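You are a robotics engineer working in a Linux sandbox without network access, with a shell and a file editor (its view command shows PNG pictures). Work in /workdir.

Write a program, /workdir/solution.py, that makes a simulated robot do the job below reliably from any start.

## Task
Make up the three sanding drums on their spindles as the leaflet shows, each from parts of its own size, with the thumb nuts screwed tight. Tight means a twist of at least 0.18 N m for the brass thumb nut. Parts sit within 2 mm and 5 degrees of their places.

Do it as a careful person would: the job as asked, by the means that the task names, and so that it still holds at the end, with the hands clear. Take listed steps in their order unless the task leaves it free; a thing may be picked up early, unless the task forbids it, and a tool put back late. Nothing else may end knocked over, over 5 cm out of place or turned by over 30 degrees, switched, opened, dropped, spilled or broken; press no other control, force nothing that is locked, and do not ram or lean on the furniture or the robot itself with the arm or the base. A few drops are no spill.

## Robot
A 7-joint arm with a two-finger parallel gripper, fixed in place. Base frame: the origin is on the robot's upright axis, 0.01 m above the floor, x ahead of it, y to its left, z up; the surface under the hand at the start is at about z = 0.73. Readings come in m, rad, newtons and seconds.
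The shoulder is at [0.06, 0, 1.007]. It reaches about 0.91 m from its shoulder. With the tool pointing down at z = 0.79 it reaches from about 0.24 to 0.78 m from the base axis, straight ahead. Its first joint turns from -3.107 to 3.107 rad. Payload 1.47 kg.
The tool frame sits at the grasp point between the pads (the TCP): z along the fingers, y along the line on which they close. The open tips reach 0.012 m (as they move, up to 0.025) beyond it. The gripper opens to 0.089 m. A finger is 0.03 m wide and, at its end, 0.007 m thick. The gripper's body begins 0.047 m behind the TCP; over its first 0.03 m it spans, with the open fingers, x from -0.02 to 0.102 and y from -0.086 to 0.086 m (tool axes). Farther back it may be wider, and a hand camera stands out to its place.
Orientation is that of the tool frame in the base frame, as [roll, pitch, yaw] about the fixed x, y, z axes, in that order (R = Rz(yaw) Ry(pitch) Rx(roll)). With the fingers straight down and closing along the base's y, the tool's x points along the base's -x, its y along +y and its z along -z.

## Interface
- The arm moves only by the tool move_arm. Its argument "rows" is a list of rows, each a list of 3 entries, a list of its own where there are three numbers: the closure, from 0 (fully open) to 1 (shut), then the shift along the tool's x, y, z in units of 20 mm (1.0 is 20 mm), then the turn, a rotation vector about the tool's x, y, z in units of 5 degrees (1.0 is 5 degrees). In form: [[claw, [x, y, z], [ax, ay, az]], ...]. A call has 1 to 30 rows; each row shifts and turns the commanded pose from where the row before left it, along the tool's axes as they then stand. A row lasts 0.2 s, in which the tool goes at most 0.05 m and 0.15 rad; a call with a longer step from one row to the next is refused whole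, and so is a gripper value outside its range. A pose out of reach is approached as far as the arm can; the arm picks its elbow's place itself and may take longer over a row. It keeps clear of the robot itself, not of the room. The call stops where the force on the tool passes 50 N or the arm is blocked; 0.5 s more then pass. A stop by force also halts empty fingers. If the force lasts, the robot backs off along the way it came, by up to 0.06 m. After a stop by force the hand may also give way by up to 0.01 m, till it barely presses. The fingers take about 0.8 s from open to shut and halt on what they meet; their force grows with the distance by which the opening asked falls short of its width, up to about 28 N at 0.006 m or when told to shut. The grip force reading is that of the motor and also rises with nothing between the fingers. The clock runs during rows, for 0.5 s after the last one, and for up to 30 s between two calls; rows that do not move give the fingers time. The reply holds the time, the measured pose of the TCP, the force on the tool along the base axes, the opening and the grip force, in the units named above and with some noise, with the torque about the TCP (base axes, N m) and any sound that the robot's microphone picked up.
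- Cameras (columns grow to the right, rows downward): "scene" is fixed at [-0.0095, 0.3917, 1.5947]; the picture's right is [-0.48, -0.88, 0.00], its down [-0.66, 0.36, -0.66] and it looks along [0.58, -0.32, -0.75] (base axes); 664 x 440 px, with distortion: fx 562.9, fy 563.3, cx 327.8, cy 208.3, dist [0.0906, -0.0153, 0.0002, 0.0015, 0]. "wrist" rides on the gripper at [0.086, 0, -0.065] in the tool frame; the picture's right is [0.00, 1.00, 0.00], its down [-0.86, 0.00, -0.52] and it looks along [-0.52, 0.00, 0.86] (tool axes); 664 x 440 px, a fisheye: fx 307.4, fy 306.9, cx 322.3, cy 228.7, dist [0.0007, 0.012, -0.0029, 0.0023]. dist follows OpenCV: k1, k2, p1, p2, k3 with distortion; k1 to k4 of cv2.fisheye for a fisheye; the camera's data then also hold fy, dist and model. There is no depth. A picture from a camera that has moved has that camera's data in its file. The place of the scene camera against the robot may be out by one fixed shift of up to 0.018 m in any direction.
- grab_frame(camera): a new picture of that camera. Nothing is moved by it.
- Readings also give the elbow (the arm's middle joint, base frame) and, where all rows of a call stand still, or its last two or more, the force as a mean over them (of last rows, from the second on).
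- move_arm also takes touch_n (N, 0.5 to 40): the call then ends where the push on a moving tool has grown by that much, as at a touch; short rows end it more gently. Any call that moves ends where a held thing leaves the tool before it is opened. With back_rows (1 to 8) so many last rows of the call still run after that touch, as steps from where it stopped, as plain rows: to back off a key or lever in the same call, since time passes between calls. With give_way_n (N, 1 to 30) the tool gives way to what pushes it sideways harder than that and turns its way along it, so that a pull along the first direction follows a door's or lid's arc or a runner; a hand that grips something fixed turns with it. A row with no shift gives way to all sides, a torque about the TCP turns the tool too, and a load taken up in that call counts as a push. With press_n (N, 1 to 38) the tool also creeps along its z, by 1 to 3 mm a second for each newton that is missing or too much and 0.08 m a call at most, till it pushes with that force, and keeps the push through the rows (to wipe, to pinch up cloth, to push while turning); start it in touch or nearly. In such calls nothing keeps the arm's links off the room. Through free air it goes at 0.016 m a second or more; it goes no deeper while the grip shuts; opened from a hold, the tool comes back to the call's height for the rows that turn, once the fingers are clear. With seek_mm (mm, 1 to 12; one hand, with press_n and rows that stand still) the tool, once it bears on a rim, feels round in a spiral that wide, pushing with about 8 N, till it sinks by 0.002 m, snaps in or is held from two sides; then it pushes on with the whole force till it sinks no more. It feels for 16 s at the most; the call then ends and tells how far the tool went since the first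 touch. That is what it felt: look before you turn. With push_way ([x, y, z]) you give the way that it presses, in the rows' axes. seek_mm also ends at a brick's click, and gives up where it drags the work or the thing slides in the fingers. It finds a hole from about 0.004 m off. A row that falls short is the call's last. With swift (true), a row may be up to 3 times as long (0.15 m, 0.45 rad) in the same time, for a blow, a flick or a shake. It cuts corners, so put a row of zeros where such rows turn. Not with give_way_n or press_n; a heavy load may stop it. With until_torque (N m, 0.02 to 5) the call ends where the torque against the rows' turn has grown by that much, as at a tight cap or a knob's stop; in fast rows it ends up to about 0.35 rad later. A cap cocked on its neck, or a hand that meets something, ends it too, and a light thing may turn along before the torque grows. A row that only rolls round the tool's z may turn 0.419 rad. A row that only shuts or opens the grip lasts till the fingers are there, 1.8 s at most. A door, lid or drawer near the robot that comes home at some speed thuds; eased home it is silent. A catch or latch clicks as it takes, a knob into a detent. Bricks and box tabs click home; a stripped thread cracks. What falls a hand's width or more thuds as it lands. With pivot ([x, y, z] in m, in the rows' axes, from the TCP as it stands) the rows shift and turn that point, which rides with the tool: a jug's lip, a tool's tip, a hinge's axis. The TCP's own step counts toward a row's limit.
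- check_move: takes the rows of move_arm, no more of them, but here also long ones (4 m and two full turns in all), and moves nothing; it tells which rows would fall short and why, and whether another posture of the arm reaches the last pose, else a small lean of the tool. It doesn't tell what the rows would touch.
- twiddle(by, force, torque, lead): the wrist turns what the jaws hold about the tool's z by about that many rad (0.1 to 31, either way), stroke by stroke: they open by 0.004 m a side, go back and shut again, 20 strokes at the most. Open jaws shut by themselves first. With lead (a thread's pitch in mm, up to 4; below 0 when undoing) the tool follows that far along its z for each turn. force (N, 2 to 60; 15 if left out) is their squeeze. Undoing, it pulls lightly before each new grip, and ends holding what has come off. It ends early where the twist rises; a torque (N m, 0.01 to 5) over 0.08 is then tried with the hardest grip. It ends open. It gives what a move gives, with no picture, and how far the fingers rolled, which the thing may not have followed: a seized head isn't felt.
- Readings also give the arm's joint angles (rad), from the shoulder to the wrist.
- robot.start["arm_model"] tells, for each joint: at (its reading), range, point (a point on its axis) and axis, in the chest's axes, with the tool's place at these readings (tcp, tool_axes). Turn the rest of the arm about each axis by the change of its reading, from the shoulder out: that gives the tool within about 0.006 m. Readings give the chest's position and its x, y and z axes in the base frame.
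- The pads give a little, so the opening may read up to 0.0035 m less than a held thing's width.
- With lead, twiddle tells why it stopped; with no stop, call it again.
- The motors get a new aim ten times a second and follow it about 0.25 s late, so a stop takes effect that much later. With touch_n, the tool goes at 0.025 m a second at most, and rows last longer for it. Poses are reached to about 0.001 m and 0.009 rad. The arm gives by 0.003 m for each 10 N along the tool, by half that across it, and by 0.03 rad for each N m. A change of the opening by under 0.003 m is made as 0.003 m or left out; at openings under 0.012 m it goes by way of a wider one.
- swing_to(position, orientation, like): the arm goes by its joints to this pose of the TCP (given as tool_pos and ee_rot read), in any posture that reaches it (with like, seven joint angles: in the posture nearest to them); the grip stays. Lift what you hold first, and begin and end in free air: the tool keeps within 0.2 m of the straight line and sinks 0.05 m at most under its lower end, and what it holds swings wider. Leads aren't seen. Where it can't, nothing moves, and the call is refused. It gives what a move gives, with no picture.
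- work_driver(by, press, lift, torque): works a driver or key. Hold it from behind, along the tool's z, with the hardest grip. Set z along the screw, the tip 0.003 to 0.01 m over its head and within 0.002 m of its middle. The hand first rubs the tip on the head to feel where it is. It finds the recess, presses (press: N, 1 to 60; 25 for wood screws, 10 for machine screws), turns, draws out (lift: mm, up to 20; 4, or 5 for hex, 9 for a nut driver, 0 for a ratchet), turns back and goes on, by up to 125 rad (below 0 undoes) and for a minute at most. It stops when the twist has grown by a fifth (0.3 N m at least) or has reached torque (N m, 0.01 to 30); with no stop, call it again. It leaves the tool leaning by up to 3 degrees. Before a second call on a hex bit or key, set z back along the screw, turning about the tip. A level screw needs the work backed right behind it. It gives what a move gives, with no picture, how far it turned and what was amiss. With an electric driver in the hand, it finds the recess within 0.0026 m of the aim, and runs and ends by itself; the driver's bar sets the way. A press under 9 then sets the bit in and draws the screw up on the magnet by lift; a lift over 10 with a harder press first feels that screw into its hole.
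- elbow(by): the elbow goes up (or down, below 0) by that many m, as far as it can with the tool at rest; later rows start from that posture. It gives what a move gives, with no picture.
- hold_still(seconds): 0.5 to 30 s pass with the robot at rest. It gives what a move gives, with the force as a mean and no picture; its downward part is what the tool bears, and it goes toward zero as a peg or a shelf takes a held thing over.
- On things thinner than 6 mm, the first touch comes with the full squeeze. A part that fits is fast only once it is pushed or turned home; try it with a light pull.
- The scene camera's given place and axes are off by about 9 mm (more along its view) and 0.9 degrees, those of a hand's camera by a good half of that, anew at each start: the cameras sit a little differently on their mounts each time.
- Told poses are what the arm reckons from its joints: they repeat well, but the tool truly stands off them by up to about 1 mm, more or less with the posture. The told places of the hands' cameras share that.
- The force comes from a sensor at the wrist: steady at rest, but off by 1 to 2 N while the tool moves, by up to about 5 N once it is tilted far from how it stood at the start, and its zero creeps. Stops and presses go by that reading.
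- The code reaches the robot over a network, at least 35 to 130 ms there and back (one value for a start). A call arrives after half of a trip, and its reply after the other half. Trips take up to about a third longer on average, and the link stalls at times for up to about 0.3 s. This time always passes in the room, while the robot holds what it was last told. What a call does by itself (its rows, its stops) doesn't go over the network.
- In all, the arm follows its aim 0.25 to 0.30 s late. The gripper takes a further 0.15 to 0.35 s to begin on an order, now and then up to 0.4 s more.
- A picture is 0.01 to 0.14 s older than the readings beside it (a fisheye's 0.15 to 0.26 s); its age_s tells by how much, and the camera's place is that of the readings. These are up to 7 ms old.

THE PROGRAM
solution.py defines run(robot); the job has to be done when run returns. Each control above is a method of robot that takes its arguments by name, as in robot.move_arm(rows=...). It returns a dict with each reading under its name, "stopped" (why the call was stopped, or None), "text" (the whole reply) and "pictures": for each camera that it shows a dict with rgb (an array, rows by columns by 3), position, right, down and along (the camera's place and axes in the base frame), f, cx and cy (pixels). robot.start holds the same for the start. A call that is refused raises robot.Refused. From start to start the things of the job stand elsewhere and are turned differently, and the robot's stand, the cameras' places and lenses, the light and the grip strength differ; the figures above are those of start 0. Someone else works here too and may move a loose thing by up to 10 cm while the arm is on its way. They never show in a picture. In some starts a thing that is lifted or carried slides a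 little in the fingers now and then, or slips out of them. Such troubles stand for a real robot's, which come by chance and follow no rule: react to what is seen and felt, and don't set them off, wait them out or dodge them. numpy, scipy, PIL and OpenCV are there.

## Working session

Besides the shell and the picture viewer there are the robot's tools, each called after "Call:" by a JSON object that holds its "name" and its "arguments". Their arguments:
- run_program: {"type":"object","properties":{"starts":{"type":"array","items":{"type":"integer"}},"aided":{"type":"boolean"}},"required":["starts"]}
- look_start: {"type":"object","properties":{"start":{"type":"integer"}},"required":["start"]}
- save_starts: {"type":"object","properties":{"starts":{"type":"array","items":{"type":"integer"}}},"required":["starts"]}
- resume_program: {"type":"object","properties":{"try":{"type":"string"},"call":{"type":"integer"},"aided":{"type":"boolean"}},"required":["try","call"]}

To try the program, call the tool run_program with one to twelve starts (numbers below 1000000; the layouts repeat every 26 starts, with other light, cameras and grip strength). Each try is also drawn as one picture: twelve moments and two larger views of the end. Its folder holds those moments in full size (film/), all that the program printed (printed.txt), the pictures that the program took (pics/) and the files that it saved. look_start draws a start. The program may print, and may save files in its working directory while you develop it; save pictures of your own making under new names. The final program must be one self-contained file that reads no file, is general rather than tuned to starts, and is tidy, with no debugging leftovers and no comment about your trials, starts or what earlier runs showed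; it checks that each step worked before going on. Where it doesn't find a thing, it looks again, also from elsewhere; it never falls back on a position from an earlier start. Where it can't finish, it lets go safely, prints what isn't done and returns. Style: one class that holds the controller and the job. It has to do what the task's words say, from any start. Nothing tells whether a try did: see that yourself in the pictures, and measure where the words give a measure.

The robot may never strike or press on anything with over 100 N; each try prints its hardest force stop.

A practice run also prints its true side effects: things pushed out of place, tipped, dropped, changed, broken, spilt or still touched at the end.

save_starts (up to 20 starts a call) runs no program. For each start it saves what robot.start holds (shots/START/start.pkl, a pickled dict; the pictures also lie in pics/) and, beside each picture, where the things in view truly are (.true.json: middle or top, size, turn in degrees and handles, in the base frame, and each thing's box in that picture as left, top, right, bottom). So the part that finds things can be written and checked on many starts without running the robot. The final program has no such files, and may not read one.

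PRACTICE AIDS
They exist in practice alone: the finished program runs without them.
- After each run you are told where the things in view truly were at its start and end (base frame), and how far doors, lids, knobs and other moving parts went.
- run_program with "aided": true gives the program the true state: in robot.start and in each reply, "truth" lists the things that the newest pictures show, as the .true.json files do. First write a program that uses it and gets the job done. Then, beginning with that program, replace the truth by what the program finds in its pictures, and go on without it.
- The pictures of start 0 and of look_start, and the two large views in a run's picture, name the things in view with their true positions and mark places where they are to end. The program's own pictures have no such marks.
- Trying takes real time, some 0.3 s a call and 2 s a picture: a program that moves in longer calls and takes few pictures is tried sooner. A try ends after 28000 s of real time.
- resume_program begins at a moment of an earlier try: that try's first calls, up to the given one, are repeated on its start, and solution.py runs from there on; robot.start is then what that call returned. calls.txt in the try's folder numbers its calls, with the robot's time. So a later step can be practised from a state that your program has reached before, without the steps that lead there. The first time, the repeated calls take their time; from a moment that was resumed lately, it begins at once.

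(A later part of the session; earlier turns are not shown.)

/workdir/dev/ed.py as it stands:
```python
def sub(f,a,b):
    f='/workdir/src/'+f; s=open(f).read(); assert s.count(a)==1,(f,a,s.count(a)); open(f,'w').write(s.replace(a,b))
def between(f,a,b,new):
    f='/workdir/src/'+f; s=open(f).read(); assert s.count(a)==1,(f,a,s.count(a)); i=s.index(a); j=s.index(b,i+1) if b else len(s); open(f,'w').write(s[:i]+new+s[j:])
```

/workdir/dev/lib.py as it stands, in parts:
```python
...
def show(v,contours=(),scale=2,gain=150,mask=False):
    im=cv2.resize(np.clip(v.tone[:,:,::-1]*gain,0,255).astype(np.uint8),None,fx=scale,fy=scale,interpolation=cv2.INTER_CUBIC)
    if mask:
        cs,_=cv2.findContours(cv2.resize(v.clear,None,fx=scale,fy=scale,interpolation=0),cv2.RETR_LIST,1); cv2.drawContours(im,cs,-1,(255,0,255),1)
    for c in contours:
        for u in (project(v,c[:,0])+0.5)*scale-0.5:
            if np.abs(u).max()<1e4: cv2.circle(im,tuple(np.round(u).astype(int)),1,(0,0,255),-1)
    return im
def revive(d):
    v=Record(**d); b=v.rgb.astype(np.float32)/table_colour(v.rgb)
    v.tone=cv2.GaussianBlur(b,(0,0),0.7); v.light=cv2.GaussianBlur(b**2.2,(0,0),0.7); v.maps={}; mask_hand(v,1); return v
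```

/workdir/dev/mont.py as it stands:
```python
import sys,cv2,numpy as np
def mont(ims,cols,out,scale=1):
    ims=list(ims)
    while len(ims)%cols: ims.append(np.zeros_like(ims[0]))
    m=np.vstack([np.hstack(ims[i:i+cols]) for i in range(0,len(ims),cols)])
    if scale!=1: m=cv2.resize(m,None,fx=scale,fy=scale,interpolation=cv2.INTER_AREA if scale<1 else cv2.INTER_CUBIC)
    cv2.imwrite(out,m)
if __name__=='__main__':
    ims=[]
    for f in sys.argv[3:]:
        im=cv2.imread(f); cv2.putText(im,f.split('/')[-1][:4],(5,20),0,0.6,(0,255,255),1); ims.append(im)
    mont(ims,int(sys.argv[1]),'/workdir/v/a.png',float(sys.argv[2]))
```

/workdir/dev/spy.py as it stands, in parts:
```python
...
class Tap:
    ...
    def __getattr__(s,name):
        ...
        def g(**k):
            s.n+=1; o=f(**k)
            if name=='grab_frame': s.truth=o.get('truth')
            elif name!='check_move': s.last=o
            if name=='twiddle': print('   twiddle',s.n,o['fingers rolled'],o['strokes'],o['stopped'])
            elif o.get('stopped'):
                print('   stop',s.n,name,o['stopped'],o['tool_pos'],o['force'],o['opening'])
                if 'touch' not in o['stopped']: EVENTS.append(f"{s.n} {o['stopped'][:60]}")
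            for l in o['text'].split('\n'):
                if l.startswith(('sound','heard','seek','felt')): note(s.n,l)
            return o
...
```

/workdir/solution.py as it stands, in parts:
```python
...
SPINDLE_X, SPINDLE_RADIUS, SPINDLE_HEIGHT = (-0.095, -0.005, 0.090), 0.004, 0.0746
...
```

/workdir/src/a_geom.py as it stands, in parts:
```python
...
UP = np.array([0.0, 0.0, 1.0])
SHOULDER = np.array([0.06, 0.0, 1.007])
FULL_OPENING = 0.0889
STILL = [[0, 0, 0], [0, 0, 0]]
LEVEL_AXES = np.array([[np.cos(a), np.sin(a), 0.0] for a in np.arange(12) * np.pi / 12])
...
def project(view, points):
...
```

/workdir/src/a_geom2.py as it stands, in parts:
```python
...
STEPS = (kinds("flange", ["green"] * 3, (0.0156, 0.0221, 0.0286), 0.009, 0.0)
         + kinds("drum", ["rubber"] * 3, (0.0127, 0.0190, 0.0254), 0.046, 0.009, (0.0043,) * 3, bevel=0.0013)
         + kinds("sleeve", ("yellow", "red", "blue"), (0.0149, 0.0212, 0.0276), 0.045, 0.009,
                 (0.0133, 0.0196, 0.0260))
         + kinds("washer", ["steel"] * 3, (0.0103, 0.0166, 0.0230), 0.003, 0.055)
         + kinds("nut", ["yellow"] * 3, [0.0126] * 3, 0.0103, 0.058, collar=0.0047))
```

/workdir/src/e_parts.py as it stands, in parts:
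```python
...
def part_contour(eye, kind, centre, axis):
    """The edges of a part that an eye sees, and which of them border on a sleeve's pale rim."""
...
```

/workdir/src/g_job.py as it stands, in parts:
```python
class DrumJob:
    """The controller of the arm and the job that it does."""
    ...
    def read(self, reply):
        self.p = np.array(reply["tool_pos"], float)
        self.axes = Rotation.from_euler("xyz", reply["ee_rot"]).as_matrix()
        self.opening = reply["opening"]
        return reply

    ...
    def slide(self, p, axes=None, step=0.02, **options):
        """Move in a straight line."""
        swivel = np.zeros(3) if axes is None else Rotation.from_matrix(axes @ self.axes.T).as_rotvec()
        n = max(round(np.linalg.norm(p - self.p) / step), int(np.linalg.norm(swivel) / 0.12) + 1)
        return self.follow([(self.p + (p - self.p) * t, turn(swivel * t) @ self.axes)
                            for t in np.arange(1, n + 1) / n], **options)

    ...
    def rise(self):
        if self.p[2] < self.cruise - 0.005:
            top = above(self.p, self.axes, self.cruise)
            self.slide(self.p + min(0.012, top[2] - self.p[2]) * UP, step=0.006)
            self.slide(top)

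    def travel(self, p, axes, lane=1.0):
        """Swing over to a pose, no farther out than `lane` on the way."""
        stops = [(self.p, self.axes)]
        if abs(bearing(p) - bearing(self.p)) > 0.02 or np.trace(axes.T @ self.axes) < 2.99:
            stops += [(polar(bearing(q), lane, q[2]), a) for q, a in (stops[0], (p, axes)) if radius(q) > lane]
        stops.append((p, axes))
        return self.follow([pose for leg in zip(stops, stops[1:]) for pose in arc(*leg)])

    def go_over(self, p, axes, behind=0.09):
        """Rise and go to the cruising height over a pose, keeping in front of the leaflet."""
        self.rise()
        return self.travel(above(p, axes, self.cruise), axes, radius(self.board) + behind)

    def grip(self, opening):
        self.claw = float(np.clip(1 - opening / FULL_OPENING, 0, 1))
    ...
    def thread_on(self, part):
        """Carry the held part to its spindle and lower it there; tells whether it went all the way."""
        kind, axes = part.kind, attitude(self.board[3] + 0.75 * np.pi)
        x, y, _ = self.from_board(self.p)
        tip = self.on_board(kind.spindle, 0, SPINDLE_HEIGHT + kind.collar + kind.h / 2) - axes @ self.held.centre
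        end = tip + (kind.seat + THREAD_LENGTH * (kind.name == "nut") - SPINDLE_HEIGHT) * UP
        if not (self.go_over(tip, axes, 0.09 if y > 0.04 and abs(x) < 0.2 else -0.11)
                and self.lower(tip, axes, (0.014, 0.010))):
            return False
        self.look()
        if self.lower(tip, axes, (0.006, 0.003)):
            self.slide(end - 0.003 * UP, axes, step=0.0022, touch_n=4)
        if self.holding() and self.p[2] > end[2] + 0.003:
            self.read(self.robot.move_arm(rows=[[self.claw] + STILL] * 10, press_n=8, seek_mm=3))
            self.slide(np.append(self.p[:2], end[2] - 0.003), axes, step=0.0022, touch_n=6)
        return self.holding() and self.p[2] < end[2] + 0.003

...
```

```bash
cd /workdir && sed -e 's/stopped in row//; s/the force on the tool changed by as much a[^[]*/touch /' runs/011_start10/printed.txt | head -75 | cut -c1-260; grep -m1 "changed by" runs/011_start10/printed.txt
```

```text
calibrate (array([ 0.6   , -0.0123,  0.7582, -1.4569]), array([ 0.0057, -0.0011, -0.0014, -0.0085,  0.0003,  0.0078]), np.float64(0.818474412616672))
rail [ 0.008   0.1005 -0.022 ] -0.044399999999999995 points 6193 cpu 9.352989208
Sflange [ 0.7346 -0.002   0.7407] 0.87 1.80
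Mflange [0.5474 0.2473 0.7407] 1.00 1.94
Lflange [0.6344 0.3574 0.7407] 0.88 1.82
Sdrum [0.6136 0.1857 0.7592] 0.87 1.63
Mdrum [0.3751 0.1721 0.7592] 0.89 1.73
Ldrum [0.7743 0.2839 0.7592] 0.89 1.68
Ssleeve [ 0.6933 -0.1587  0.7587] 0.84 1.44
Msleeve [ 0.8728 -0.2673  0.7587] 0.71 1.28
Lsleeve [ 0.702  -0.2517  0.7587] 0.79 1.46
Swasher [ 0.6998 -0.0061  0.7517] 0.99 1.82
Mwasher [ 0.7072 -0.0707  0.7517] 1.00 1.94
Lwasher [0.6918 0.0634 0.7517] 0.99 1.96
Snut [ 0.4859 -0.154   0.746 ] 0.73 1.61
Mnut [ 0.481  -0.0638  0.746 ] 0.71 1.59
Lnut [ 0.4213 -0.1103  0.746 ] 0.69 1.55
 plan Sflange [ 0.7346 -0.002   0.7407] [0. 0. 1.] r 0.675 side 0 tilt 15->15 gap 9.5 margin 8 square False stretch 0.540 cpu 0.3
  confirm pick Sflange view 18 call 61 True edges 0.75 colour 0.96 shift [0.3 0.3] err [-0.1  0.3  0.7] open 0.0476
  confirm pick Sflange view 19 call 64 True edges 0.73 colour 0.95 shift [-0.2 -0.3] err [-0.3 -0.   0.7] open 0.0476
  confirm pick Sflange view 20 call 70 True edges 0.51 colour 0.85 shift [-0.  -0.3] err [-0.4  0.7 -0.3] open 0.0312
  pick Sflange True call 72 [0.093, 0.586, -0.12, 1.52, 0.096, 0.777, -0.052]
   stop 75 move_arm  7: touch [0.6113, -0.2235, 0.7653] [-0.3, 0.2, 0.3] 0.0312
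 plan Sflange [ 0.6091 -0.2226  0.7407] [0. 0. 1.] r 0.592 side 0 tilt 0->0 gap 20.0 margin 8 square True stretch 0.517 cpu 0.1
  confirm pick Sflange view 21 call 82 True edges 0.89 colour 0.95 shift [-0.2  0.1] err [-0.1 -0.5  0.7] open 0.0472
  confirm pick Sflange view 22 call 85 True edges 0.81 colour 0.91 shift [ 0.1 -0. ] err [-0.1 -0.5  0.7] open 0.0472
  confirm pick Sflange view 23 call 91 True edges 0.69 colour 0.72 shift [0.1 0.1] err [ 0.1 -0.3 -0.3] open 0.0312
  pick Sflange True call 93 [-0.162, 0.487, -0.276, 1.611, 0.154, 1.066, -0.098]
  in hand: true-believed [ 0.8 -0.1  0.4] 1 view 24
   stop 102 move_arm  7: touch [0.5894, 0.0817, 0.7858] [-0.8, 0.2, 0.5] 0.0312
  thread_on Sflange True call 102 [ 0.3 -0.2  1.1] 27.5
  confirm seated Sflange view 25 call 108 True edges 0.82 colour 0.75 shift [0.5 0.3] err [-0.2  0.4  0.7] open 0.0433
 plan Mflange [0.5474 0.2473 0.7407] [-0.  0.  1.] r 0.547 side -10 tilt 0->0 gap 20.0 margin 8 square True stretch 0.471 cpu 0.1
  confirm pick Mflange view 26 call 112 True edges 0.99 colour 0.95 shift [ 0.6 -0.4] err [ 0.  -0.1  0.7] open 0.0603
  confirm pick Mflange view 27 call 115 True edges 0.79 colour 0.92 shift [-0.1  0. ] err [-0.1 -0.1  0.7] open 0.0603
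  confirm pick Mflange view 28 call 121 True edges 0.76 colour 0.79 shift [-0.5  0.3] err [-0.6  0.2 -0.3] open 0.0435
  pick Mflange True call 123 [0.476, 0.321, -0.009, 1.836, 0.002, 0.976, 0.178]
  in hand: true-believed [ 0.8 -0.1 -0.2] 1 view 29
   stop 132 move_arm  7: touch [0.6005, -0.0067, 0.7858] [-1.2, 0.3, 0.9] 0.0435
  thread_on Mflange True call 132 [ 0.3 -0.3  1.7] 27.0
  confirm seated Mflange view 30 call 138 True edges 0.86 colour 0.79 shift [0.4 0. ] err [-0.1 -0.3  0.7] open 0.0556
 plan Lflange [0.6344 0.3574 0.7407] [0. 0. 1.] r 0.676 side 0 tilt 0->0 gap 20.0 margin 8 square True stretch 0.600 cpu 0.1
  confirm pick Lflange view 31 call 142 True edges 0.93 colour 0.96 shift [ 0.4 -0.4] err [-0.2 -0.1  0.7] open 0.0728
  confirm pick Lflange view 32 call 145 True edges 0.92 colour 0.92 shift [-0.  -0.1] err [-0.2 -0.2  0.7] open 0.0728
  confirm pick Lflange view 33 call 151 True edges 0.68 colour 0.76 shift [-0.1  0.1] err [-0.3 -0.1 -0.3] open 0.0545
  pick Lflange True call 153 [0.621, 0.817, -0.119, 1.054, 0.093, 1.269, -0.047]
  in hand: true-believed [-0.5 -0.   0.1] 0 view 34
   stop 162 move_arm  5: touch [0.6103, -0.1025, 0.7858] [-0.9, 0.3, 0.8] 0.0545
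   stop 163 move_arm  10: it sank and bears again, or is held from two sides; the commanded pose is now the measured one [0.6095, -0.1021, 0.7858] [-0.1, 0.0, 0.5] 0.054
   stop 164 move_arm  3: touch [0.6095, -0.1019, 0.7858] [-1.1, 0.4, 1.2] 0.054
  thread_on Lflange False call 164 [-0.5 -0.2  4.6] 16.8
!! not threaded Lflange call 164
   stop 169 move_arm  8: touch [0.5959, -0.2392, 0.7597] [-0.7, 0.3, 0.9] 0.054
 plan Lflange [ 0.596  -0.2392  0.7407] [0. 0. 1.] r 0.587 side 0 tilt 0->0 gap 20.0 margin 8 square True stretch 0.511 cpu 0.1
  confirm pick Lflange view 35 call 176 True edges 0.88 colour 0.96 shift [-0.9 -0.1] err [ 0.  -0.3  0.7] open 0.0736
  confirm pick Lflange view 36 call 179 True edges 0.81 colour 0.94 shift [-0.2 -0.1] err [-0.2 -0.4  0.7] open 0.0736
  confirm pick Lflange view 37 call 185 True edges 0.80 colour 0.91 shift [0.  0.1] err [-0.2 -0.3 -0.3] open 0.054
  pick Lflange True call 187 [0.175, 0.569, -0.745, 1.634, 0.424, 1.107, -0.267]
  in hand: true-believed [ 0.3 -0.3 -0.4] 0 view 38
   stop 196 move_arm  6: touch [0.6104, -0.1018, 0.7859] [-1.6, 0.7, 0.9] 0.054
   stop 198 move_arm  3: touch [0.609, -0.1019, 0.7858] [-0.5, 0.2, 1.0] 0.054
  thread_on Lflange False call 198 [-0.3 -0.2  4.9] 16.3
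!! not threaded Lflange call 198
   stop 203 move_arm  6: touch [0.5958, -0.2393, 0.7595] [-0.6, 0.3, 0.7] 0.054
 plan Lflange [ 0.5958 -0.2393  0.7407] [0. 0. 1.] r 0.587 side 0 tilt 0->0 gap 20.0 margin 8 square True stretch 0.511 cpu 0.1
  confirm pick Lflange view 39 call 210 True edges 0.85 colour 0.96 shift [-0.2  0. ] err [-0.4 -0.3  0.7] open 0.0736
  confirm pick Lflange view 40 call 213 True edges 0.86 colour 0.94 shift [-0.2  0. ] err [-0.6 -0.2  0.7] open 0.0736
  confirm pick Lflange view 41 call 219 True edges 0.80 colour 0.94 shift [-0.1  0.9] err [-0.7 -0.3 -0.3] open 0.054
  pick Lflange True call 221 [0.297, 0.641, -0.918, 1.632, 0.55, 1.141, -0.34]
  in hand: true-believed [ 0.6 -0.3  0. ] 1 view 42
   stop 230 move_arm  6: touch [0.6102, -0.102, 0.7858] [-1.2, 0.2, 0.6] 0.054
   stop 232 move_arm  2: touch [0.6081, -0.1025, 0.7855] [-0.5, 0.4, 0.6] 0.054
  thread_on Lflange False call 232 [-0.9 -0.3  4.2] 16.9
!! not threaded Lflange call 232
   stop 237 move_arm  5: touch [0.5957, -0.2402, 0.7608] [-0.9, 0.3, 0.4] 0.054
   stop 75 move_arm stopped in row 7: the force on the tool changed by as much as was asked; the commanded pose now lies on the row's line, as far along as the tool got [0.6113, -0.2235, 0.7653] [-0.3, 0.2, 0.3] 0.0312
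```

```bash
cd /workdir && python3 - <<'EOF'
exec(open('/workdir/dev/ed.py').read())
sub('a_geom.py','FULL_OPENING = 0.0889\n','FULL_OPENING, PALM_DEPTH = 0.0889, 0.047\n')
sub('g_job.py','''        if not (self.go_over(tip, axes, 0.09''','''        deepest = max(end[2] - 0.003, self.board[2] + SPINDLE_HEIGHT - PALM_DEPTH + 0.001)
        end[2] = max(end[2], deepest)
        if not (self.go_over(tip, axes, 0.09''')
sub('g_job.py','self.slide(end - 0.003 * UP, axes, step=0.0022, touch_n=4)','self.slide(np.append(end[:2], deepest), axes, step=0.0022, touch_n=4)')
sub('g_job.py','self.slide(np.append(self.p[:2], end[2] - 0.003), axes','self.slide(np.append(self.p[:2], deepest), axes')
sub('g_job.py','''        self.opening = reply["opening"]
''','''        self.opening, self.joints = reply["opening"], reply["joint angles"]
''')
sub('g_job.py','''        self.rise()
        return self.travel(above''','''        self.rise()
        if abs(self.joints[2]) > 0.5 and not self.held:
            self.read(self.robot.elbow(by=0.2))
        return self.travel(above''')
s=open('/workdir/dev/spy.py').read()
s=s.replace("""                print('   stop',s.n,name,o['stopped'],o['tool_pos'],o['force'],o['opening'])
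                if 'touch' not in o['stopped']: EVENTS.append(f"{s.n} {o['stopped'][:60]}")""","""                touch='changed by as much' in o['stopped']
                print('   stop',s.n,name,'touch' if touch else o['stopped'],o['tool_pos'],o['force'],o['opening'])
                if not touch: EVENTS.append(f"{s.n} {o['stopped'][11:80]}")""")
open('/workdir/dev/spy.py','w').write(s)
EOF
cat src/*.py dev/spy.py > solution.py; python3 -c "import solution"
```

```text
(no output)
```

Call:
{"name": "run_program", "arguments": {"starts": [10,12,24,8], "aided": true}}

```text
start 10: the program ran to its end; ended at 885 s after 539 calls; force stops 0; side effects: none; picture: runs/012_start10/film.png
truly, at the start (base frame, m): small flange middle [0.735, -0.002, 0.74], turned -161.0 degrees; small rubber drum middle [0.614, 0.186, 0.759], turned -62.0 degrees; small sanding sleeve middle [0.694, -0.159, 0.758], turned 129.0 degrees; small washer middle [0.7, -0.006, 0.751], turned -83.0 degrees; medium flange middle [0.548, 0.247, 0.74], turned 102.0 degrees; medium rubber drum middle [0.376, 0.172, 0.759], turned 90.0 degrees; medium sanding sleeve middle [0.874, -0.268, 0.758], turned -14.0 degrees; medium washer middle [0.708, -0.071, 0.751], turned -83.0 degrees; large flange middle [0.635, 0.357, 0.74], turned -74.0 degrees; large rubber drum middle [0.775, 0.283, 0.759], turned 148.0 degrees; large sanding sleeve middle [0.702, -0.252, 0.758], turned 112.0 degrees; large washer middle [0.692, 0.063, 0.751], turned -83.0 degrees; brass thumb nut middle [0.422, -0.111, 0.743], turned -3.0 degrees; brass thumb nut middle [0.481, -0.064, 0.743], turned 73.0 degrees; brass thumb nut middle [0.486, -0.154, 0.743], turned 135.0 degrees; steel spacer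 middle [0.475, 0.421, 0.743], turned -83.0 degrees
truly, at the end (base frame, m): small flange middle [0.589, 0.081, 0.762], turned -117.0 degrees; small rubber drum middle [0.589, 0.081, 0.79], turned -7.0 degrees; small sanding sleeve middle [0.589, 0.081, 0.789], turned -142.0 degrees; small washer middle [0.7, -0.006, 0.751], turned -83.0 degrees; medium flange middle [0.6, -0.008, 0.762], turned 136.0 degrees; medium rubber drum middle [0.6, -0.008, 0.79], turned 112.0 degrees; medium sanding sleeve middle [0.874, -0.268, 0.758], turned -14.0 degrees; medium washer middle [0.708, -0.071, 0.751], turned -83.0 degrees; large flange middle [0.611, -0.102, 0.762], turned -57.0 degrees; large rubber drum middle [0.61, -0.102, 0.79], turned -162.0 degrees; large sanding sleeve middle [0.702, -0.252, 0.758], turned 112.0 degrees; large washer middle [0.692, 0.063, 0.751], turned -83.0 degrees; brass thumb nut middle [0.422, -0.111, 0.743], turned -3.0 degrees; brass thumb nut middle [0.481, -0.064, 0.743], turned 73.0 degrees; sanding drum leaflet middle [0.885, -0.003, 0.869], turned -81.0 degrees
                                                                                                                                                                                                                                                                                                                                                                                                                                                                                                                                                                                                                                                                                                                                                                                                                                                                                                                                                                                                                      
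1.73 err (array([-1.1,  0. ,  0.8]), 0)
unconfirmed pick Msleeve view 90 e 1.00 c 0.00 [-1.2  0.   0.8]
pick failed Msleeve call 431
search Msleeve call 431 view 91
found Msleeve moved [ 0.  0. -0.] axis [-0.  0.  1.] score 1.73 err (array([-1.1,  0.1,  0.8]), 0)
unconfirmed pick Msleeve view 95 e 1.00 c 0.00 [-1.   0.3  0.8]
pick failed Msleeve call 449
search Msleeve call 449 view 96
found Msleeve moved [ 0.  0. -0.] axis [-0.  0.  1.] score 1.72 err (array([-0.8,  0.2,  0.8]), 0)
tight Msleeve 2.9
unconfirmed pick Msleeve view 100 e 1.00 c 0.00 [-0.9  0.2  0.8]
pick failed Msleeve call 467
search Msleeve call 467 view 101
found Msleeve moved [-0. -0.  0.] axis [-0.  0.  1.] score 1.72 err (array([-1.2,  0.1,  0.8]), 0)
unconfirmed pick Msleeve view 105 e 1.00 c 0.00 [-1.2  0.1  0.8]
pick failed Msleeve call 485
search Msleeve call 485 view 106
found Msleeve moved [ 0. -0. -0.] axis [-0.  0.  1.] score 1.72 err (array([-1.2, -0. ,  0.8]), 0)
unconfirmed pick Msleeve view 110 e 1.00 c 0.00 [-1.1  0.3  0.8]
pick failed Msleeve call 503
search Msleeve call 503 view 111
found Msleeve moved [0. 0. 0.] axis [-0.  0.  1.] score 1.72 err (array([-1. ,  0.1,  0.8]), 0)
unconfirmed pick Msleeve view 115 e 1.00 c 0.00 [-1.   0.1  0.8]
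pick failed Msleeve call 521
search Msleeve call 521 view 116
found Msleeve moved [-0.  0.  0.] axis [-0.  0.  1.] score 1.72 err (array([-1.2,  0.2,  0.8]), 0)
unconfirmed pick Msleeve view 120 e 1.00 c 0.00 [-1.   0.1  0.8]
pick failed Msleeve call 539
fitted 7 cpu 20

start 12: the program ran to its end; ended at 868 s after 551 calls; force stops 0; side effects: none; picture: runs/012_start12/film.png
truly, at the start (base frame, m): small flange middle [0.378, -0.045, 0.75], turned -124.0 degrees; small rubber drum middle [0.72, 0.082, 0.769], turned 43.0 degrees; small sanding sleeve middle [0.511, -0.536, 0.768], turned 147.0 degrees; small washer middle [0.661, -0.232, 0.761], turned -98.0 degrees; medium flange middle [0.416, -0.119, 0.75], turned 139.0 degrees; medium rubber drum middle [0.612, 0.018, 0.769], turned 165.0 degrees; medium sanding sleeve middle [0.481, -0.217, 0.768], turned -16.0 degrees; medium washer middle [0.652, -0.277, 0.761], turned -101.0 degrees; large flange middle [0.482, 0.187, 0.75], turned 171.0 degrees; large rubber drum middle [0.849, 0.018, 0.769], turned 26.0 degrees; large sanding sleeve middle [0.393, -0.506, 0.768], turned 22.0 degrees; large washer middle [0.677, -0.144, 0.761], turned -101.0 degrees; brass thumb nut middle [0.501, -0.411, 0.753], turned 136.0 degrees; brass thumb nut middle [0.613, -0.635, 0.753], turned -25.0 degrees; brass thumb nut middle [0.612, -0.359, 0.753], turned 86.0 degrees
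truly, at the end (base frame, m): small flange middle [0.585, -0.096, 0.772], turned -79.0 degrees; small rubber drum middle [0.586, -0.096, 0.8], turned 71.0 degrees; small sanding sleeve middle [0.586, -0.096, 0.799], turned -129.0 degrees; small washer middle [0.661, -0.232, 0.761], turned -98.0 degrees; medium flange middle [0.568, -0.184, 0.772], turned -170.0 degrees; medium rubber drum middle [0.568, -0.184, 0.8], turned -163.0 degrees; medium sanding sleeve middle [0.481, -0.217, 0.768], turned -16.0 degrees; medium washer middle [0.652, -0.277, 0.761], turned -101.0 degrees; large flange middle [0.55, -0.277, 0.772], turned 178.0 degrees; large rubber drum middle [0.55, -0.277, 0.8], turned 98.0 degrees; large sanding sleeve middle [0.393, -0.506, 0.768], turned 22.0 degrees; large washer middle [0.677, -0.144, 0.761], turned -101.0 degrees; brass thumb nut middle [0.501, -0.411, 0.753], turned 136.0 degrees; brass thumb nut middle [0.613, -0.635, 0.753], turned -25.0 degrees; brass thumb nut middle [0.612, -0.359, 0.753], turned 86.0 degrees; sanding drum leaflet middle [0.822, -0.258, 0.878], turned -103.0 degrees
                                                                                                                                                                                                                                                                                                                                                                                                                                                                                                                                                                                                                                                                                                                                                                                                                                                                                                                                                                                                                      
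axis [-0. -0.  1.] score 1.27 err (array([-0.8,  0.3, -0.9]), 0)
unconfirmed pick Msleeve view 87 e 0.33 c 0.65 [-3.9 -0.6 -0.9]
pick failed Msleeve call 416
search Msleeve call 416 view 88
found Msleeve moved [ 1. -0.  1.] axis [ 0. -0.  1.] score 1.17 err (array([-1. ,  0.2,  0.1]), 0)
unconfirmed pick Msleeve view 93 e 0.29 c 0.76 [-2.9 -0.4  0.1]
pick failed Msleeve call 439
search Msleeve call 439 view 94
found Msleeve moved [-0.  0.  0.] axis [-0. -0.  1.] score 1.22 err (array([-0.9,  0. ,  0.1]), 0)
unconfirmed pick Msleeve view 99 e 0.32 c 0.71 [-2.7  0.9  0.1]
pick failed Msleeve call 461
search Msleeve call 461 view 100
found Msleeve moved [0. 0. 0.] axis [ 0. -0.  1.] score 1.17 err (array([-1.1,  0.1,  0.1]), 0)
unconfirmed pick Msleeve view 105 e 0.19 c 0.77 [-2.8  0.2  0.1]
pick failed Msleeve call 483
search Msleeve call 483 view 106
found Msleeve moved [ 0.  0. -1.] axis [-0. -0.  1.] score 1.26 err (array([-0.9,  0.2, -0.7]), 0)
unconfirmed pick Msleeve view 111 e 0.30 c 0.67 [-3.8 -0.6 -0.7]
pick failed Msleeve call 505
search Msleeve call 505 view 112
found Msleeve moved [1. 0. 0.] axis [ 0. -0.  1.] score 1.25 err (array([-0.9,  0. , -0.6]), 0)
unconfirmed pick Msleeve view 117 e 0.30 c 0.72 [-3.7 -0.4 -0.6]
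pick failed Msleeve call 527
search Msleeve call 527 view 118
found Msleeve moved [1. 0. 0.] axis [-0. -0.  1.] score 1.26 err (array([-0.7,  0.2, -0.5]), 0)
unconfirmed pick Msleeve view 123 e 0.30 c 0.73 [-3.3 -0.4 -0.5]
pick failed Msleeve call 549
fitted 7 cpu 20

start 24: the program ran to its end; ended at 890 s after 548 calls; force stops 0; side effects: none; picture: runs/012_start24/film.png
truly, at the start (base frame, m): small flange middle [0.533, -0.195, 0.751], turned 110.0 degrees; small rubber drum middle [0.568, -0.361, 0.77], turned -177.0 degrees; small sanding sleeve middle [0.152, -0.616, 0.769], turned -101.0 degrees; small washer middle [0.452, -0.597, 0.762], turned -143.0 degrees; medium flange middle [0.498, -0.333, 0.751], turned -58.0 degrees; medium rubber drum middle [0.496, -0.24, 0.77], turned 44.0 degrees; medium sanding sleeve middle [0.234, -0.718, 0.769], turned -173.0 degrees; medium washer middle [0.391, -0.643, 0.762], turned -144.0 degrees; large flange middle [0.711, -0.44, 0.751], turned -107.0 degrees; large rubber drum middle [0.381, -0.293, 0.77], turned -15.0 degrees; large sanding sleeve middle [0.152, -0.856, 0.769], turned 62.0 degrees; large washer middle [0.508, -0.554, 0.762], turned -143.0 degrees; brass thumb nut middle [0.263, -0.466, 0.754], turned 171.0 degrees; brass thumb nut middle [0.063, -0.675, 0.754], turned 68.0 degrees; brass thumb nut middle [0.211, -0.515, 0.754], turned 180.0 degrees
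truly, at the end (base frame, m): small rubber drum middle [0.471, -0.457, 0.801], turned -154.0 degrees; small sanding sleeve middle [0.47, -0.457, 0.8], turned -26.0 degrees; small washer middle [0.452, -0.597, 0.762], turned -143.0 degrees; medium flange middle [0.4, -0.511, 0.773], turned -1.0 degrees; medium rubber drum middle [0.399, -0.51, 0.801], turned 72.0 degrees; medium sanding sleeve middle [0.4, -0.51, 0.8], turned -107.0 degrees; medium washer middle [0.391, -0.643, 0.762], turned -144.0 degrees; large flange middle [0.324, -0.569, 0.773], turned -52.0 degrees; large rubber drum middle [0.324, -0.569, 0.801], turned 20.0 degrees; large sanding sleeve middle [0.152, -0.856, 0.769], turned 62.0 degrees; large washer middle [0.508, -0.554, 0.762], turned -143.0 degrees; brass thumb nut middle [0.263, -0.466, 0.754], turned 171.0 degrees; brass thumb nut middle [0.211, -0.515, 0.754], turned 180.0 degrees; short pine rail middle [-0.198, -0.9, 0.755], turned -53.0 degrees; short pine rail middle [-0.251, -0.94, 0.755], turned -53.0 degrees; sanding drum leaflet middle [0.579, -0.728, 0.879], turned -141.0 degrees
                                                                                                                                                                                                                                                                                                                                                                                                                                                                                                                                                                                                                                                                                                                                                                                                                                                                                                                                                                                                                      
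.] axis [-0.  0.  1.] score 1.66 err (array([-0.4,  0.4,  0.1]), 0)
unconfirmed pick Lsleeve view 89 e 1.00 c 0.00 [-0.1  0.2  0.1]
pick failed Lsleeve call 440
search Lsleeve call 440 view 90
found Lsleeve moved [ 0. -0.  0.] axis [-0.  0.  1.] score 1.64 err (array([-0.2,  0.4,  0.1]), 0)
unconfirmed pick Lsleeve view 94 e 1.00 c 0.00 [0.2 0.1 0.1]
pick failed Lsleeve call 458
search Lsleeve call 458 view 95
found Lsleeve moved [-0. -0.  0.] axis [-0.  0.  1.] score 1.65 err (array([-0.3,  0.1,  0.1]), 0)
unconfirmed pick Lsleeve view 99 e 1.00 c 0.00 [ 0.  -0.2  0.1]
pick failed Lsleeve call 476
search Lsleeve call 476 view 100
found Lsleeve moved [-0.  0. -0.] axis [-0.  0.  1.] score 1.65 err (array([-0.4,  0.3,  0.1]), 0)
unconfirmed pick Lsleeve view 104 e 1.00 c 0.00 [-0.   0.1  0.1]
pick failed Lsleeve call 494
search Lsleeve call 494 view 105
found Lsleeve moved [ 0. -0. -0.] axis [-0.  0.  1.] score 1.65 err (array([-0.3,  0.3,  0.1]), 0)
unconfirmed pick Lsleeve view 109 e 1.00 c 0.00 [0.3 0.1 0.1]
pick failed Lsleeve call 512
search Lsleeve call 512 view 110
found Lsleeve moved [ 0. -0.  0.] axis [-0.  0.  1.] score 1.63 err (array([-0.2,  0.3,  0.1]), 0)
unconfirmed pick Lsleeve view 114 e 1.00 c 0.00 [0.1 0.2 0.1]
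pick failed Lsleeve call 530
search Lsleeve call 530 view 115
found Lsleeve moved [ 0. -0. -0.] axis [-0.  0.  1.] score 1.65 err (array([0. , 0.2, 0.1]), 0)
unconfirmed pick Lsleeve view 119 e 1.00 c 0.00 [ 0.  -0.1  0.1]
pick failed Lsleeve call 548
fitted 8 cpu 19

start 8: the program ran to its end; ended at 1038 s after 693 calls; force stops 0; side effects: none; picture: runs/012_start8/film.png
truly, at the start (base frame, m): small flange middle [0.754, 0.279, 0.748], turned 173.0 degrees; small rubber drum middle [0.732, 0.179, 0.766], turned -50.0 degrees; small sanding sleeve middle [0.537, 0.02, 0.766], turned -78.0 degrees; small washer middle [0.745, 0.031, 0.759], turned -88.0 degrees; medium flange middle [0.513, 0.161, 0.748], turned -139.0 degrees; medium rubber drum middle [0.441, 0.105, 0.766], turned -143.0 degrees; medium sanding sleeve middle [0.577, -0.304, 0.766], turned 31.0 degrees; medium washer middle [0.747, -0.034, 0.759], turned -88.0 degrees; large flange middle [0.68, 0.378, 0.748], turned 15.0 degrees; large rubber drum middle [0.664, 0.276, 0.766], turned -18.0 degrees; large sanding sleeve middle [0.88, -0.263, 0.766], turned 65.0 degrees; large washer middle [0.743, 0.101, 0.759], turned -88.0 degrees; brass thumb nut middle [0.557, -0.076, 0.751], turned -49.0 degrees; brass thumb nut middle [0.758, -0.096, 0.751], turned 161.0 degrees; brass thumb nut middle [0.804, -0.008, 0.751], turned -161.0 degrees; steel spacer middle [0.557, 0.476, 0.75], turned -88.0 degrees
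truly, at the end (base frame, m): small flange middle [0.642, 0.128, 0.77], turned -132.0 degrees; small sanding sleeve middle [0.642, 0.129, 0.797], turned -33.0 degrees; small washer middle [0.745, 0.031, 0.759], turned -88.0 degrees; medium flange middle [0.644, 0.037, 0.77], turned -112.0 degrees; medium sanding sleeve middle [0.645, 0.038, 0.797], turned 105.0 degrees; medium washer middle [0.747, -0.034, 0.759], turned -88.0 degrees; large flange middle [0.648, -0.056, 0.77], turned 30.0 degrees; large rubber drum middle [0.648, -0.057, 0.797], turned 4.0 degrees; large sanding sleeve middle [0.88, -0.263, 0.766], turned 65.0 degrees; large washer middle [0.743, 0.101, 0.759], turned -88.0 degrees; brass thumb nut middle [0.557, -0.076, 0.751], turned -49.0 degrees; brass thumb nut middle [0.758, -0.096, 0.751], turned 161.0 degrees; brass thumb nut middle [0.804, -0.008, 0.751], turned -161.0 degrees; sanding drum leaflet middle [0.933, 0.041, 0.876], turned -88.0 degrees
                                                                                                                                                                                                                                                                                                                                                                                                                                                                                                                                                                                                                                                                                                                                                                                                                                                                                                                                                                                                                      
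0.  1.] score 1.65 err (array([-0.8, -0. , -0. ]), 0)
unconfirmed pick Lsleeve view 121 e 0.94 c 0.00 [-0.7  0.1 -0. ]
pick failed Lsleeve call 586
search Lsleeve call 586 view 122
found Lsleeve moved [-0. -0. -0.] axis [-0.  0.  1.] score 1.59 err (array([-0.9, -0.1, -0. ]), 0)
unconfirmed pick Lsleeve view 126 e 0.97 c 0.00 [-0.6  0.2 -0. ]
pick failed Lsleeve call 603
search Lsleeve call 603 view 127
found Lsleeve moved [0. 0. 0.] axis [-0.  0.  1.] score 1.65 err (array([-0.8, -0. , -0. ]), 0)
unconfirmed pick Lsleeve view 131 e 0.97 c 0.00 [-0.7  0.2 -0. ]
pick failed Lsleeve call 621
search Lsleeve call 621 view 132
found Lsleeve moved [ 0. -0. -0.] axis [-0.  0.  1.] score 1.66 err (array([-0.6, -0. , -0. ]), 0)
unconfirmed pick Lsleeve view 136 e 0.94 c 0.00 [-1.   0.1 -0. ]
pick failed Lsleeve call 639
search Lsleeve call 639 view 137
found Lsleeve moved [-0.  0. -0.] axis [-0.  0.  1.] score 1.63 err (array([-0.9,  0. , -0. ]), 0)
unconfirmed pick Lsleeve view 141 e 1.00 c 0.00 [-0.7  0.1 -0. ]
pick failed Lsleeve call 657
search Lsleeve call 657 view 142
found Lsleeve moved [ 0. -0.  0.] axis [-0.  0.  1.] score 1.64 err (array([-0.9,  0. , -0. ]), 0)
unconfirmed pick Lsleeve view 146 e 0.97 c 0.00 [-1.   0.2 -0. ]
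pick failed Lsleeve call 675
search Lsleeve call 675 view 147
found Lsleeve moved [ 0. -0.  0.] axis [-0.  0.  1.] score 1.66 err (array([-0.8, -0. , -0. ]), 0)
unconfirmed pick Lsleeve view 151 e 1.00 c 0.00 [-0.7  0.1 -0. ]
pick failed Lsleeve call 693
fitted 8 cpu 23
```

```bash
cd /workdir && cat >> dev/lib.py <<'EOF'
class Run:
    def __init__(s,name):
        s.name=name; st,s.log=pickle.load(open(glob.glob(f'/workdir/runs/{name}/log.pkl')[0],'rb')); s.job=DrumJob.__new__(DrumJob); vars(s.job).update(st)
    def __getitem__(s,i):
        if isinstance(i,slice): return [s[k] for k in range(len(s.log))[i]]
        d=dict(s.log[i]); d['rgb']=cv2.imdecode(d.pop('png'),1); return revive(d)
def kind_of(k):
    if isinstance(k,str): return [x for x in STEPS if x.size[0].upper()+x.name==k][0]
    return [x for x in STEPS if x.size==k.size and x.name==k.name][0]
def nm(k): return k.size[0].upper()+k.name
def crop(v,k,c,a=UP,size=400,half=None,gain=170,mask=True,more=()):
    sc=3; im=show(v,[part_contour(v.p,k,c,a)[0]]+list(more),sc,gain,mask); u=(project(v,c)+0.5)*sc
    s=int(sc*307*(half or max(k.r,k.h/2)*2)/np.linalg.norm(v.p-c))
    return cv2.resize(cv2.getRectSubPix(im,(2*s,2*s),tuple(map(float,u))),(size,size),interpolation=cv2.INTER_AREA)
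EOF
grep -n "Msleeve" runs/012_start12/printed.txt | head -12 | cut -c1-200; grep -h -E "plan|slipped|weak" runs/012_start*/printed.txt | grep -v "tilt 0->0 gap 20" | uniq -w 16 | cut -c1-180
python3 - <<'EOF'
exec(open('/workdir/dev/lib.py').read())
R=Run('012_start12'); ims=[]
for i in (86,87,92,93):
    v=R[i]; who,k,c,a,ok=v.asks[0]; ims.append(crop(v,k,c,a))
mont(ims,4,'/workdir/v/a.png')
EOF
```

```text
10:Msleeve [ 0.4799 -0.2172  0.7681] 0.76 1.26
87: plan Msleeve [ 0.4799 -0.2172  0.7681] [0. 0. 1.] r 0.473 side 20 tilt 0->0 gap 4.8 margin 8 square True stretch 0.398 cpu 0.1
88:  confirm pick Msleeve view 56 call 303 True edges 0.48 colour 0.53 shift [-0.5 -0. ] err [-1.6 -0.2  0.1] open 0.0589
89:  confirm pick Msleeve view 57 call 306 False edges 0.16 colour 0.72 shift [-1.7 -0.1] err [-3.3 -0.3  0.1] open 0.0589
90:!! unconfirmed pick Msleeve view 57 e 0.16 c 0.72 [-3.3 -0.3  0.1]
91:  pick Msleeve False call 306 [0.031, 0.237, -0.518, 2.211, 0.176, 0.73, -0.48]
92:!! pick failed Msleeve call 306
93:!! search Msleeve call 306 view 58
94:!! found Msleeve moved [ 1.  0. -0.] axis [-0. -0.  1.] score 1.28 err (array([-0.8,  0.2,  0.1]), 0)
95: plan Msleeve [ 0.4802 -0.2168  0.7681] [-0. -0.  1.] r 0.473 side 20 tilt 0->0 gap 4.5 margin 8 square True stretch 0.398 cpu 0.1
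96:  confirm pick Msleeve view 62 call 325 True edges 0.64 colour 0.51 shift [-0.2 -0.3] err [-1.  -0.2  0.1] open 0.0589
97:  confirm pick Msleeve view 63 call 328 False edges 0.34 colour 0.74 shift [-2.1 -0.3] err [-3.1 -0.4  0.1] open 0.0589
 plan Sflange [ 0.7345 -0.0022  0.7408] [-0.  0.  1.] r 0.675 side 10 tilt 15->15 gap 10.0 margin 8 square False stretch 0.541 cpu 0.4
 plan Ldrum [0.7744 0.2837 0.7593] [-0. -0.  1.] r 0.769 side -20 tilt 15->15 gap 20.0 margin 8 square False stretch 0.631 cpu 0.0
 plan Msleeve [ 0.8727 -0.2676  0.7588] [-0.  0.  1.] r 0.856 side 30 tilt 50->50 gap 3.2 margin 8 square False stretch 0.635 cpu 0.1
!! slipped Sdrum [ 2.2 -0.1 -1. ] 0 view 36
 plan Ldrum [0.849  0.018  0.7686] [-0. -0.  1.] r 0.789 side -40 tilt 25->25 gap 10.2 margin 8 square False stretch 0.634 cpu 0.0
 plan Msleeve [ 0.4799 -0.2172  0.7681] [0. 0. 1.] r 0.473 side 20 tilt 0->0 gap 4.8 margin 8 square True stretch 0.398 cpu 0.1
 plan Mflange [ 0.4983 -0.3326  0.7511] [0. 0. 1.] r 0.550 side -30 tilt 0->0 gap 19.2 margin 8 square True stretch 0.474 cpu 0.1
 plan Lflange [ 0.7111 -0.4394  0.7511] [ 0. -0.  1.] r 0.786 side 0 tilt 25->25 gap 20.0 margin 8 square False stretch 0.614 cpu 0.0
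 plan Msleeve [ 0.2336 -0.7176  0.7691] [0. 0. 1.] r 0.738 side 0 tilt 15->15 gap 20.0 margin 8 square False stretch 0.596 cpu 0.1
 plan Lsleeve [ 0.1518 -0.8556  0.7691] [0. 0. 1.] r 0.860 side 0 tilt 43->43 gap 20.0 margin 8 square False stretch 0.631 cpu 0.0
 plan Sflange [0.754  0.2792 0.748 ] [0. 0. 1.] r 0.748 side 0 tilt 15->15 gap 20.0 margin 8 square False stretch 0.613 cpu 0.1
 plan Lflange [0.6803 0.3779 0.748 ] [0. 0. 1.] r 0.726 side 0 tilt 15->15 gap 20.0 margin 8 square False stretch 0.593 cpu 0.0
 plan Ssleeve [0.5373 0.0201 0.766 ] [0. 0. 1.] r 0.478 side 40 tilt 0->0 gap 19.5 margin 8 square True stretch 0.403 cpu 0.1
!! slipped Ssleeve [-0.1  0.   0.7] 180 view 89
 plan Lsleeve [ 0.8792 -0.2628  0.766 ] [-0.  0.  1.] r 0.860 side 10 tilt 43->43 gap 17.9 margin 8 square False stretch 0.633 cpu 0.0
```

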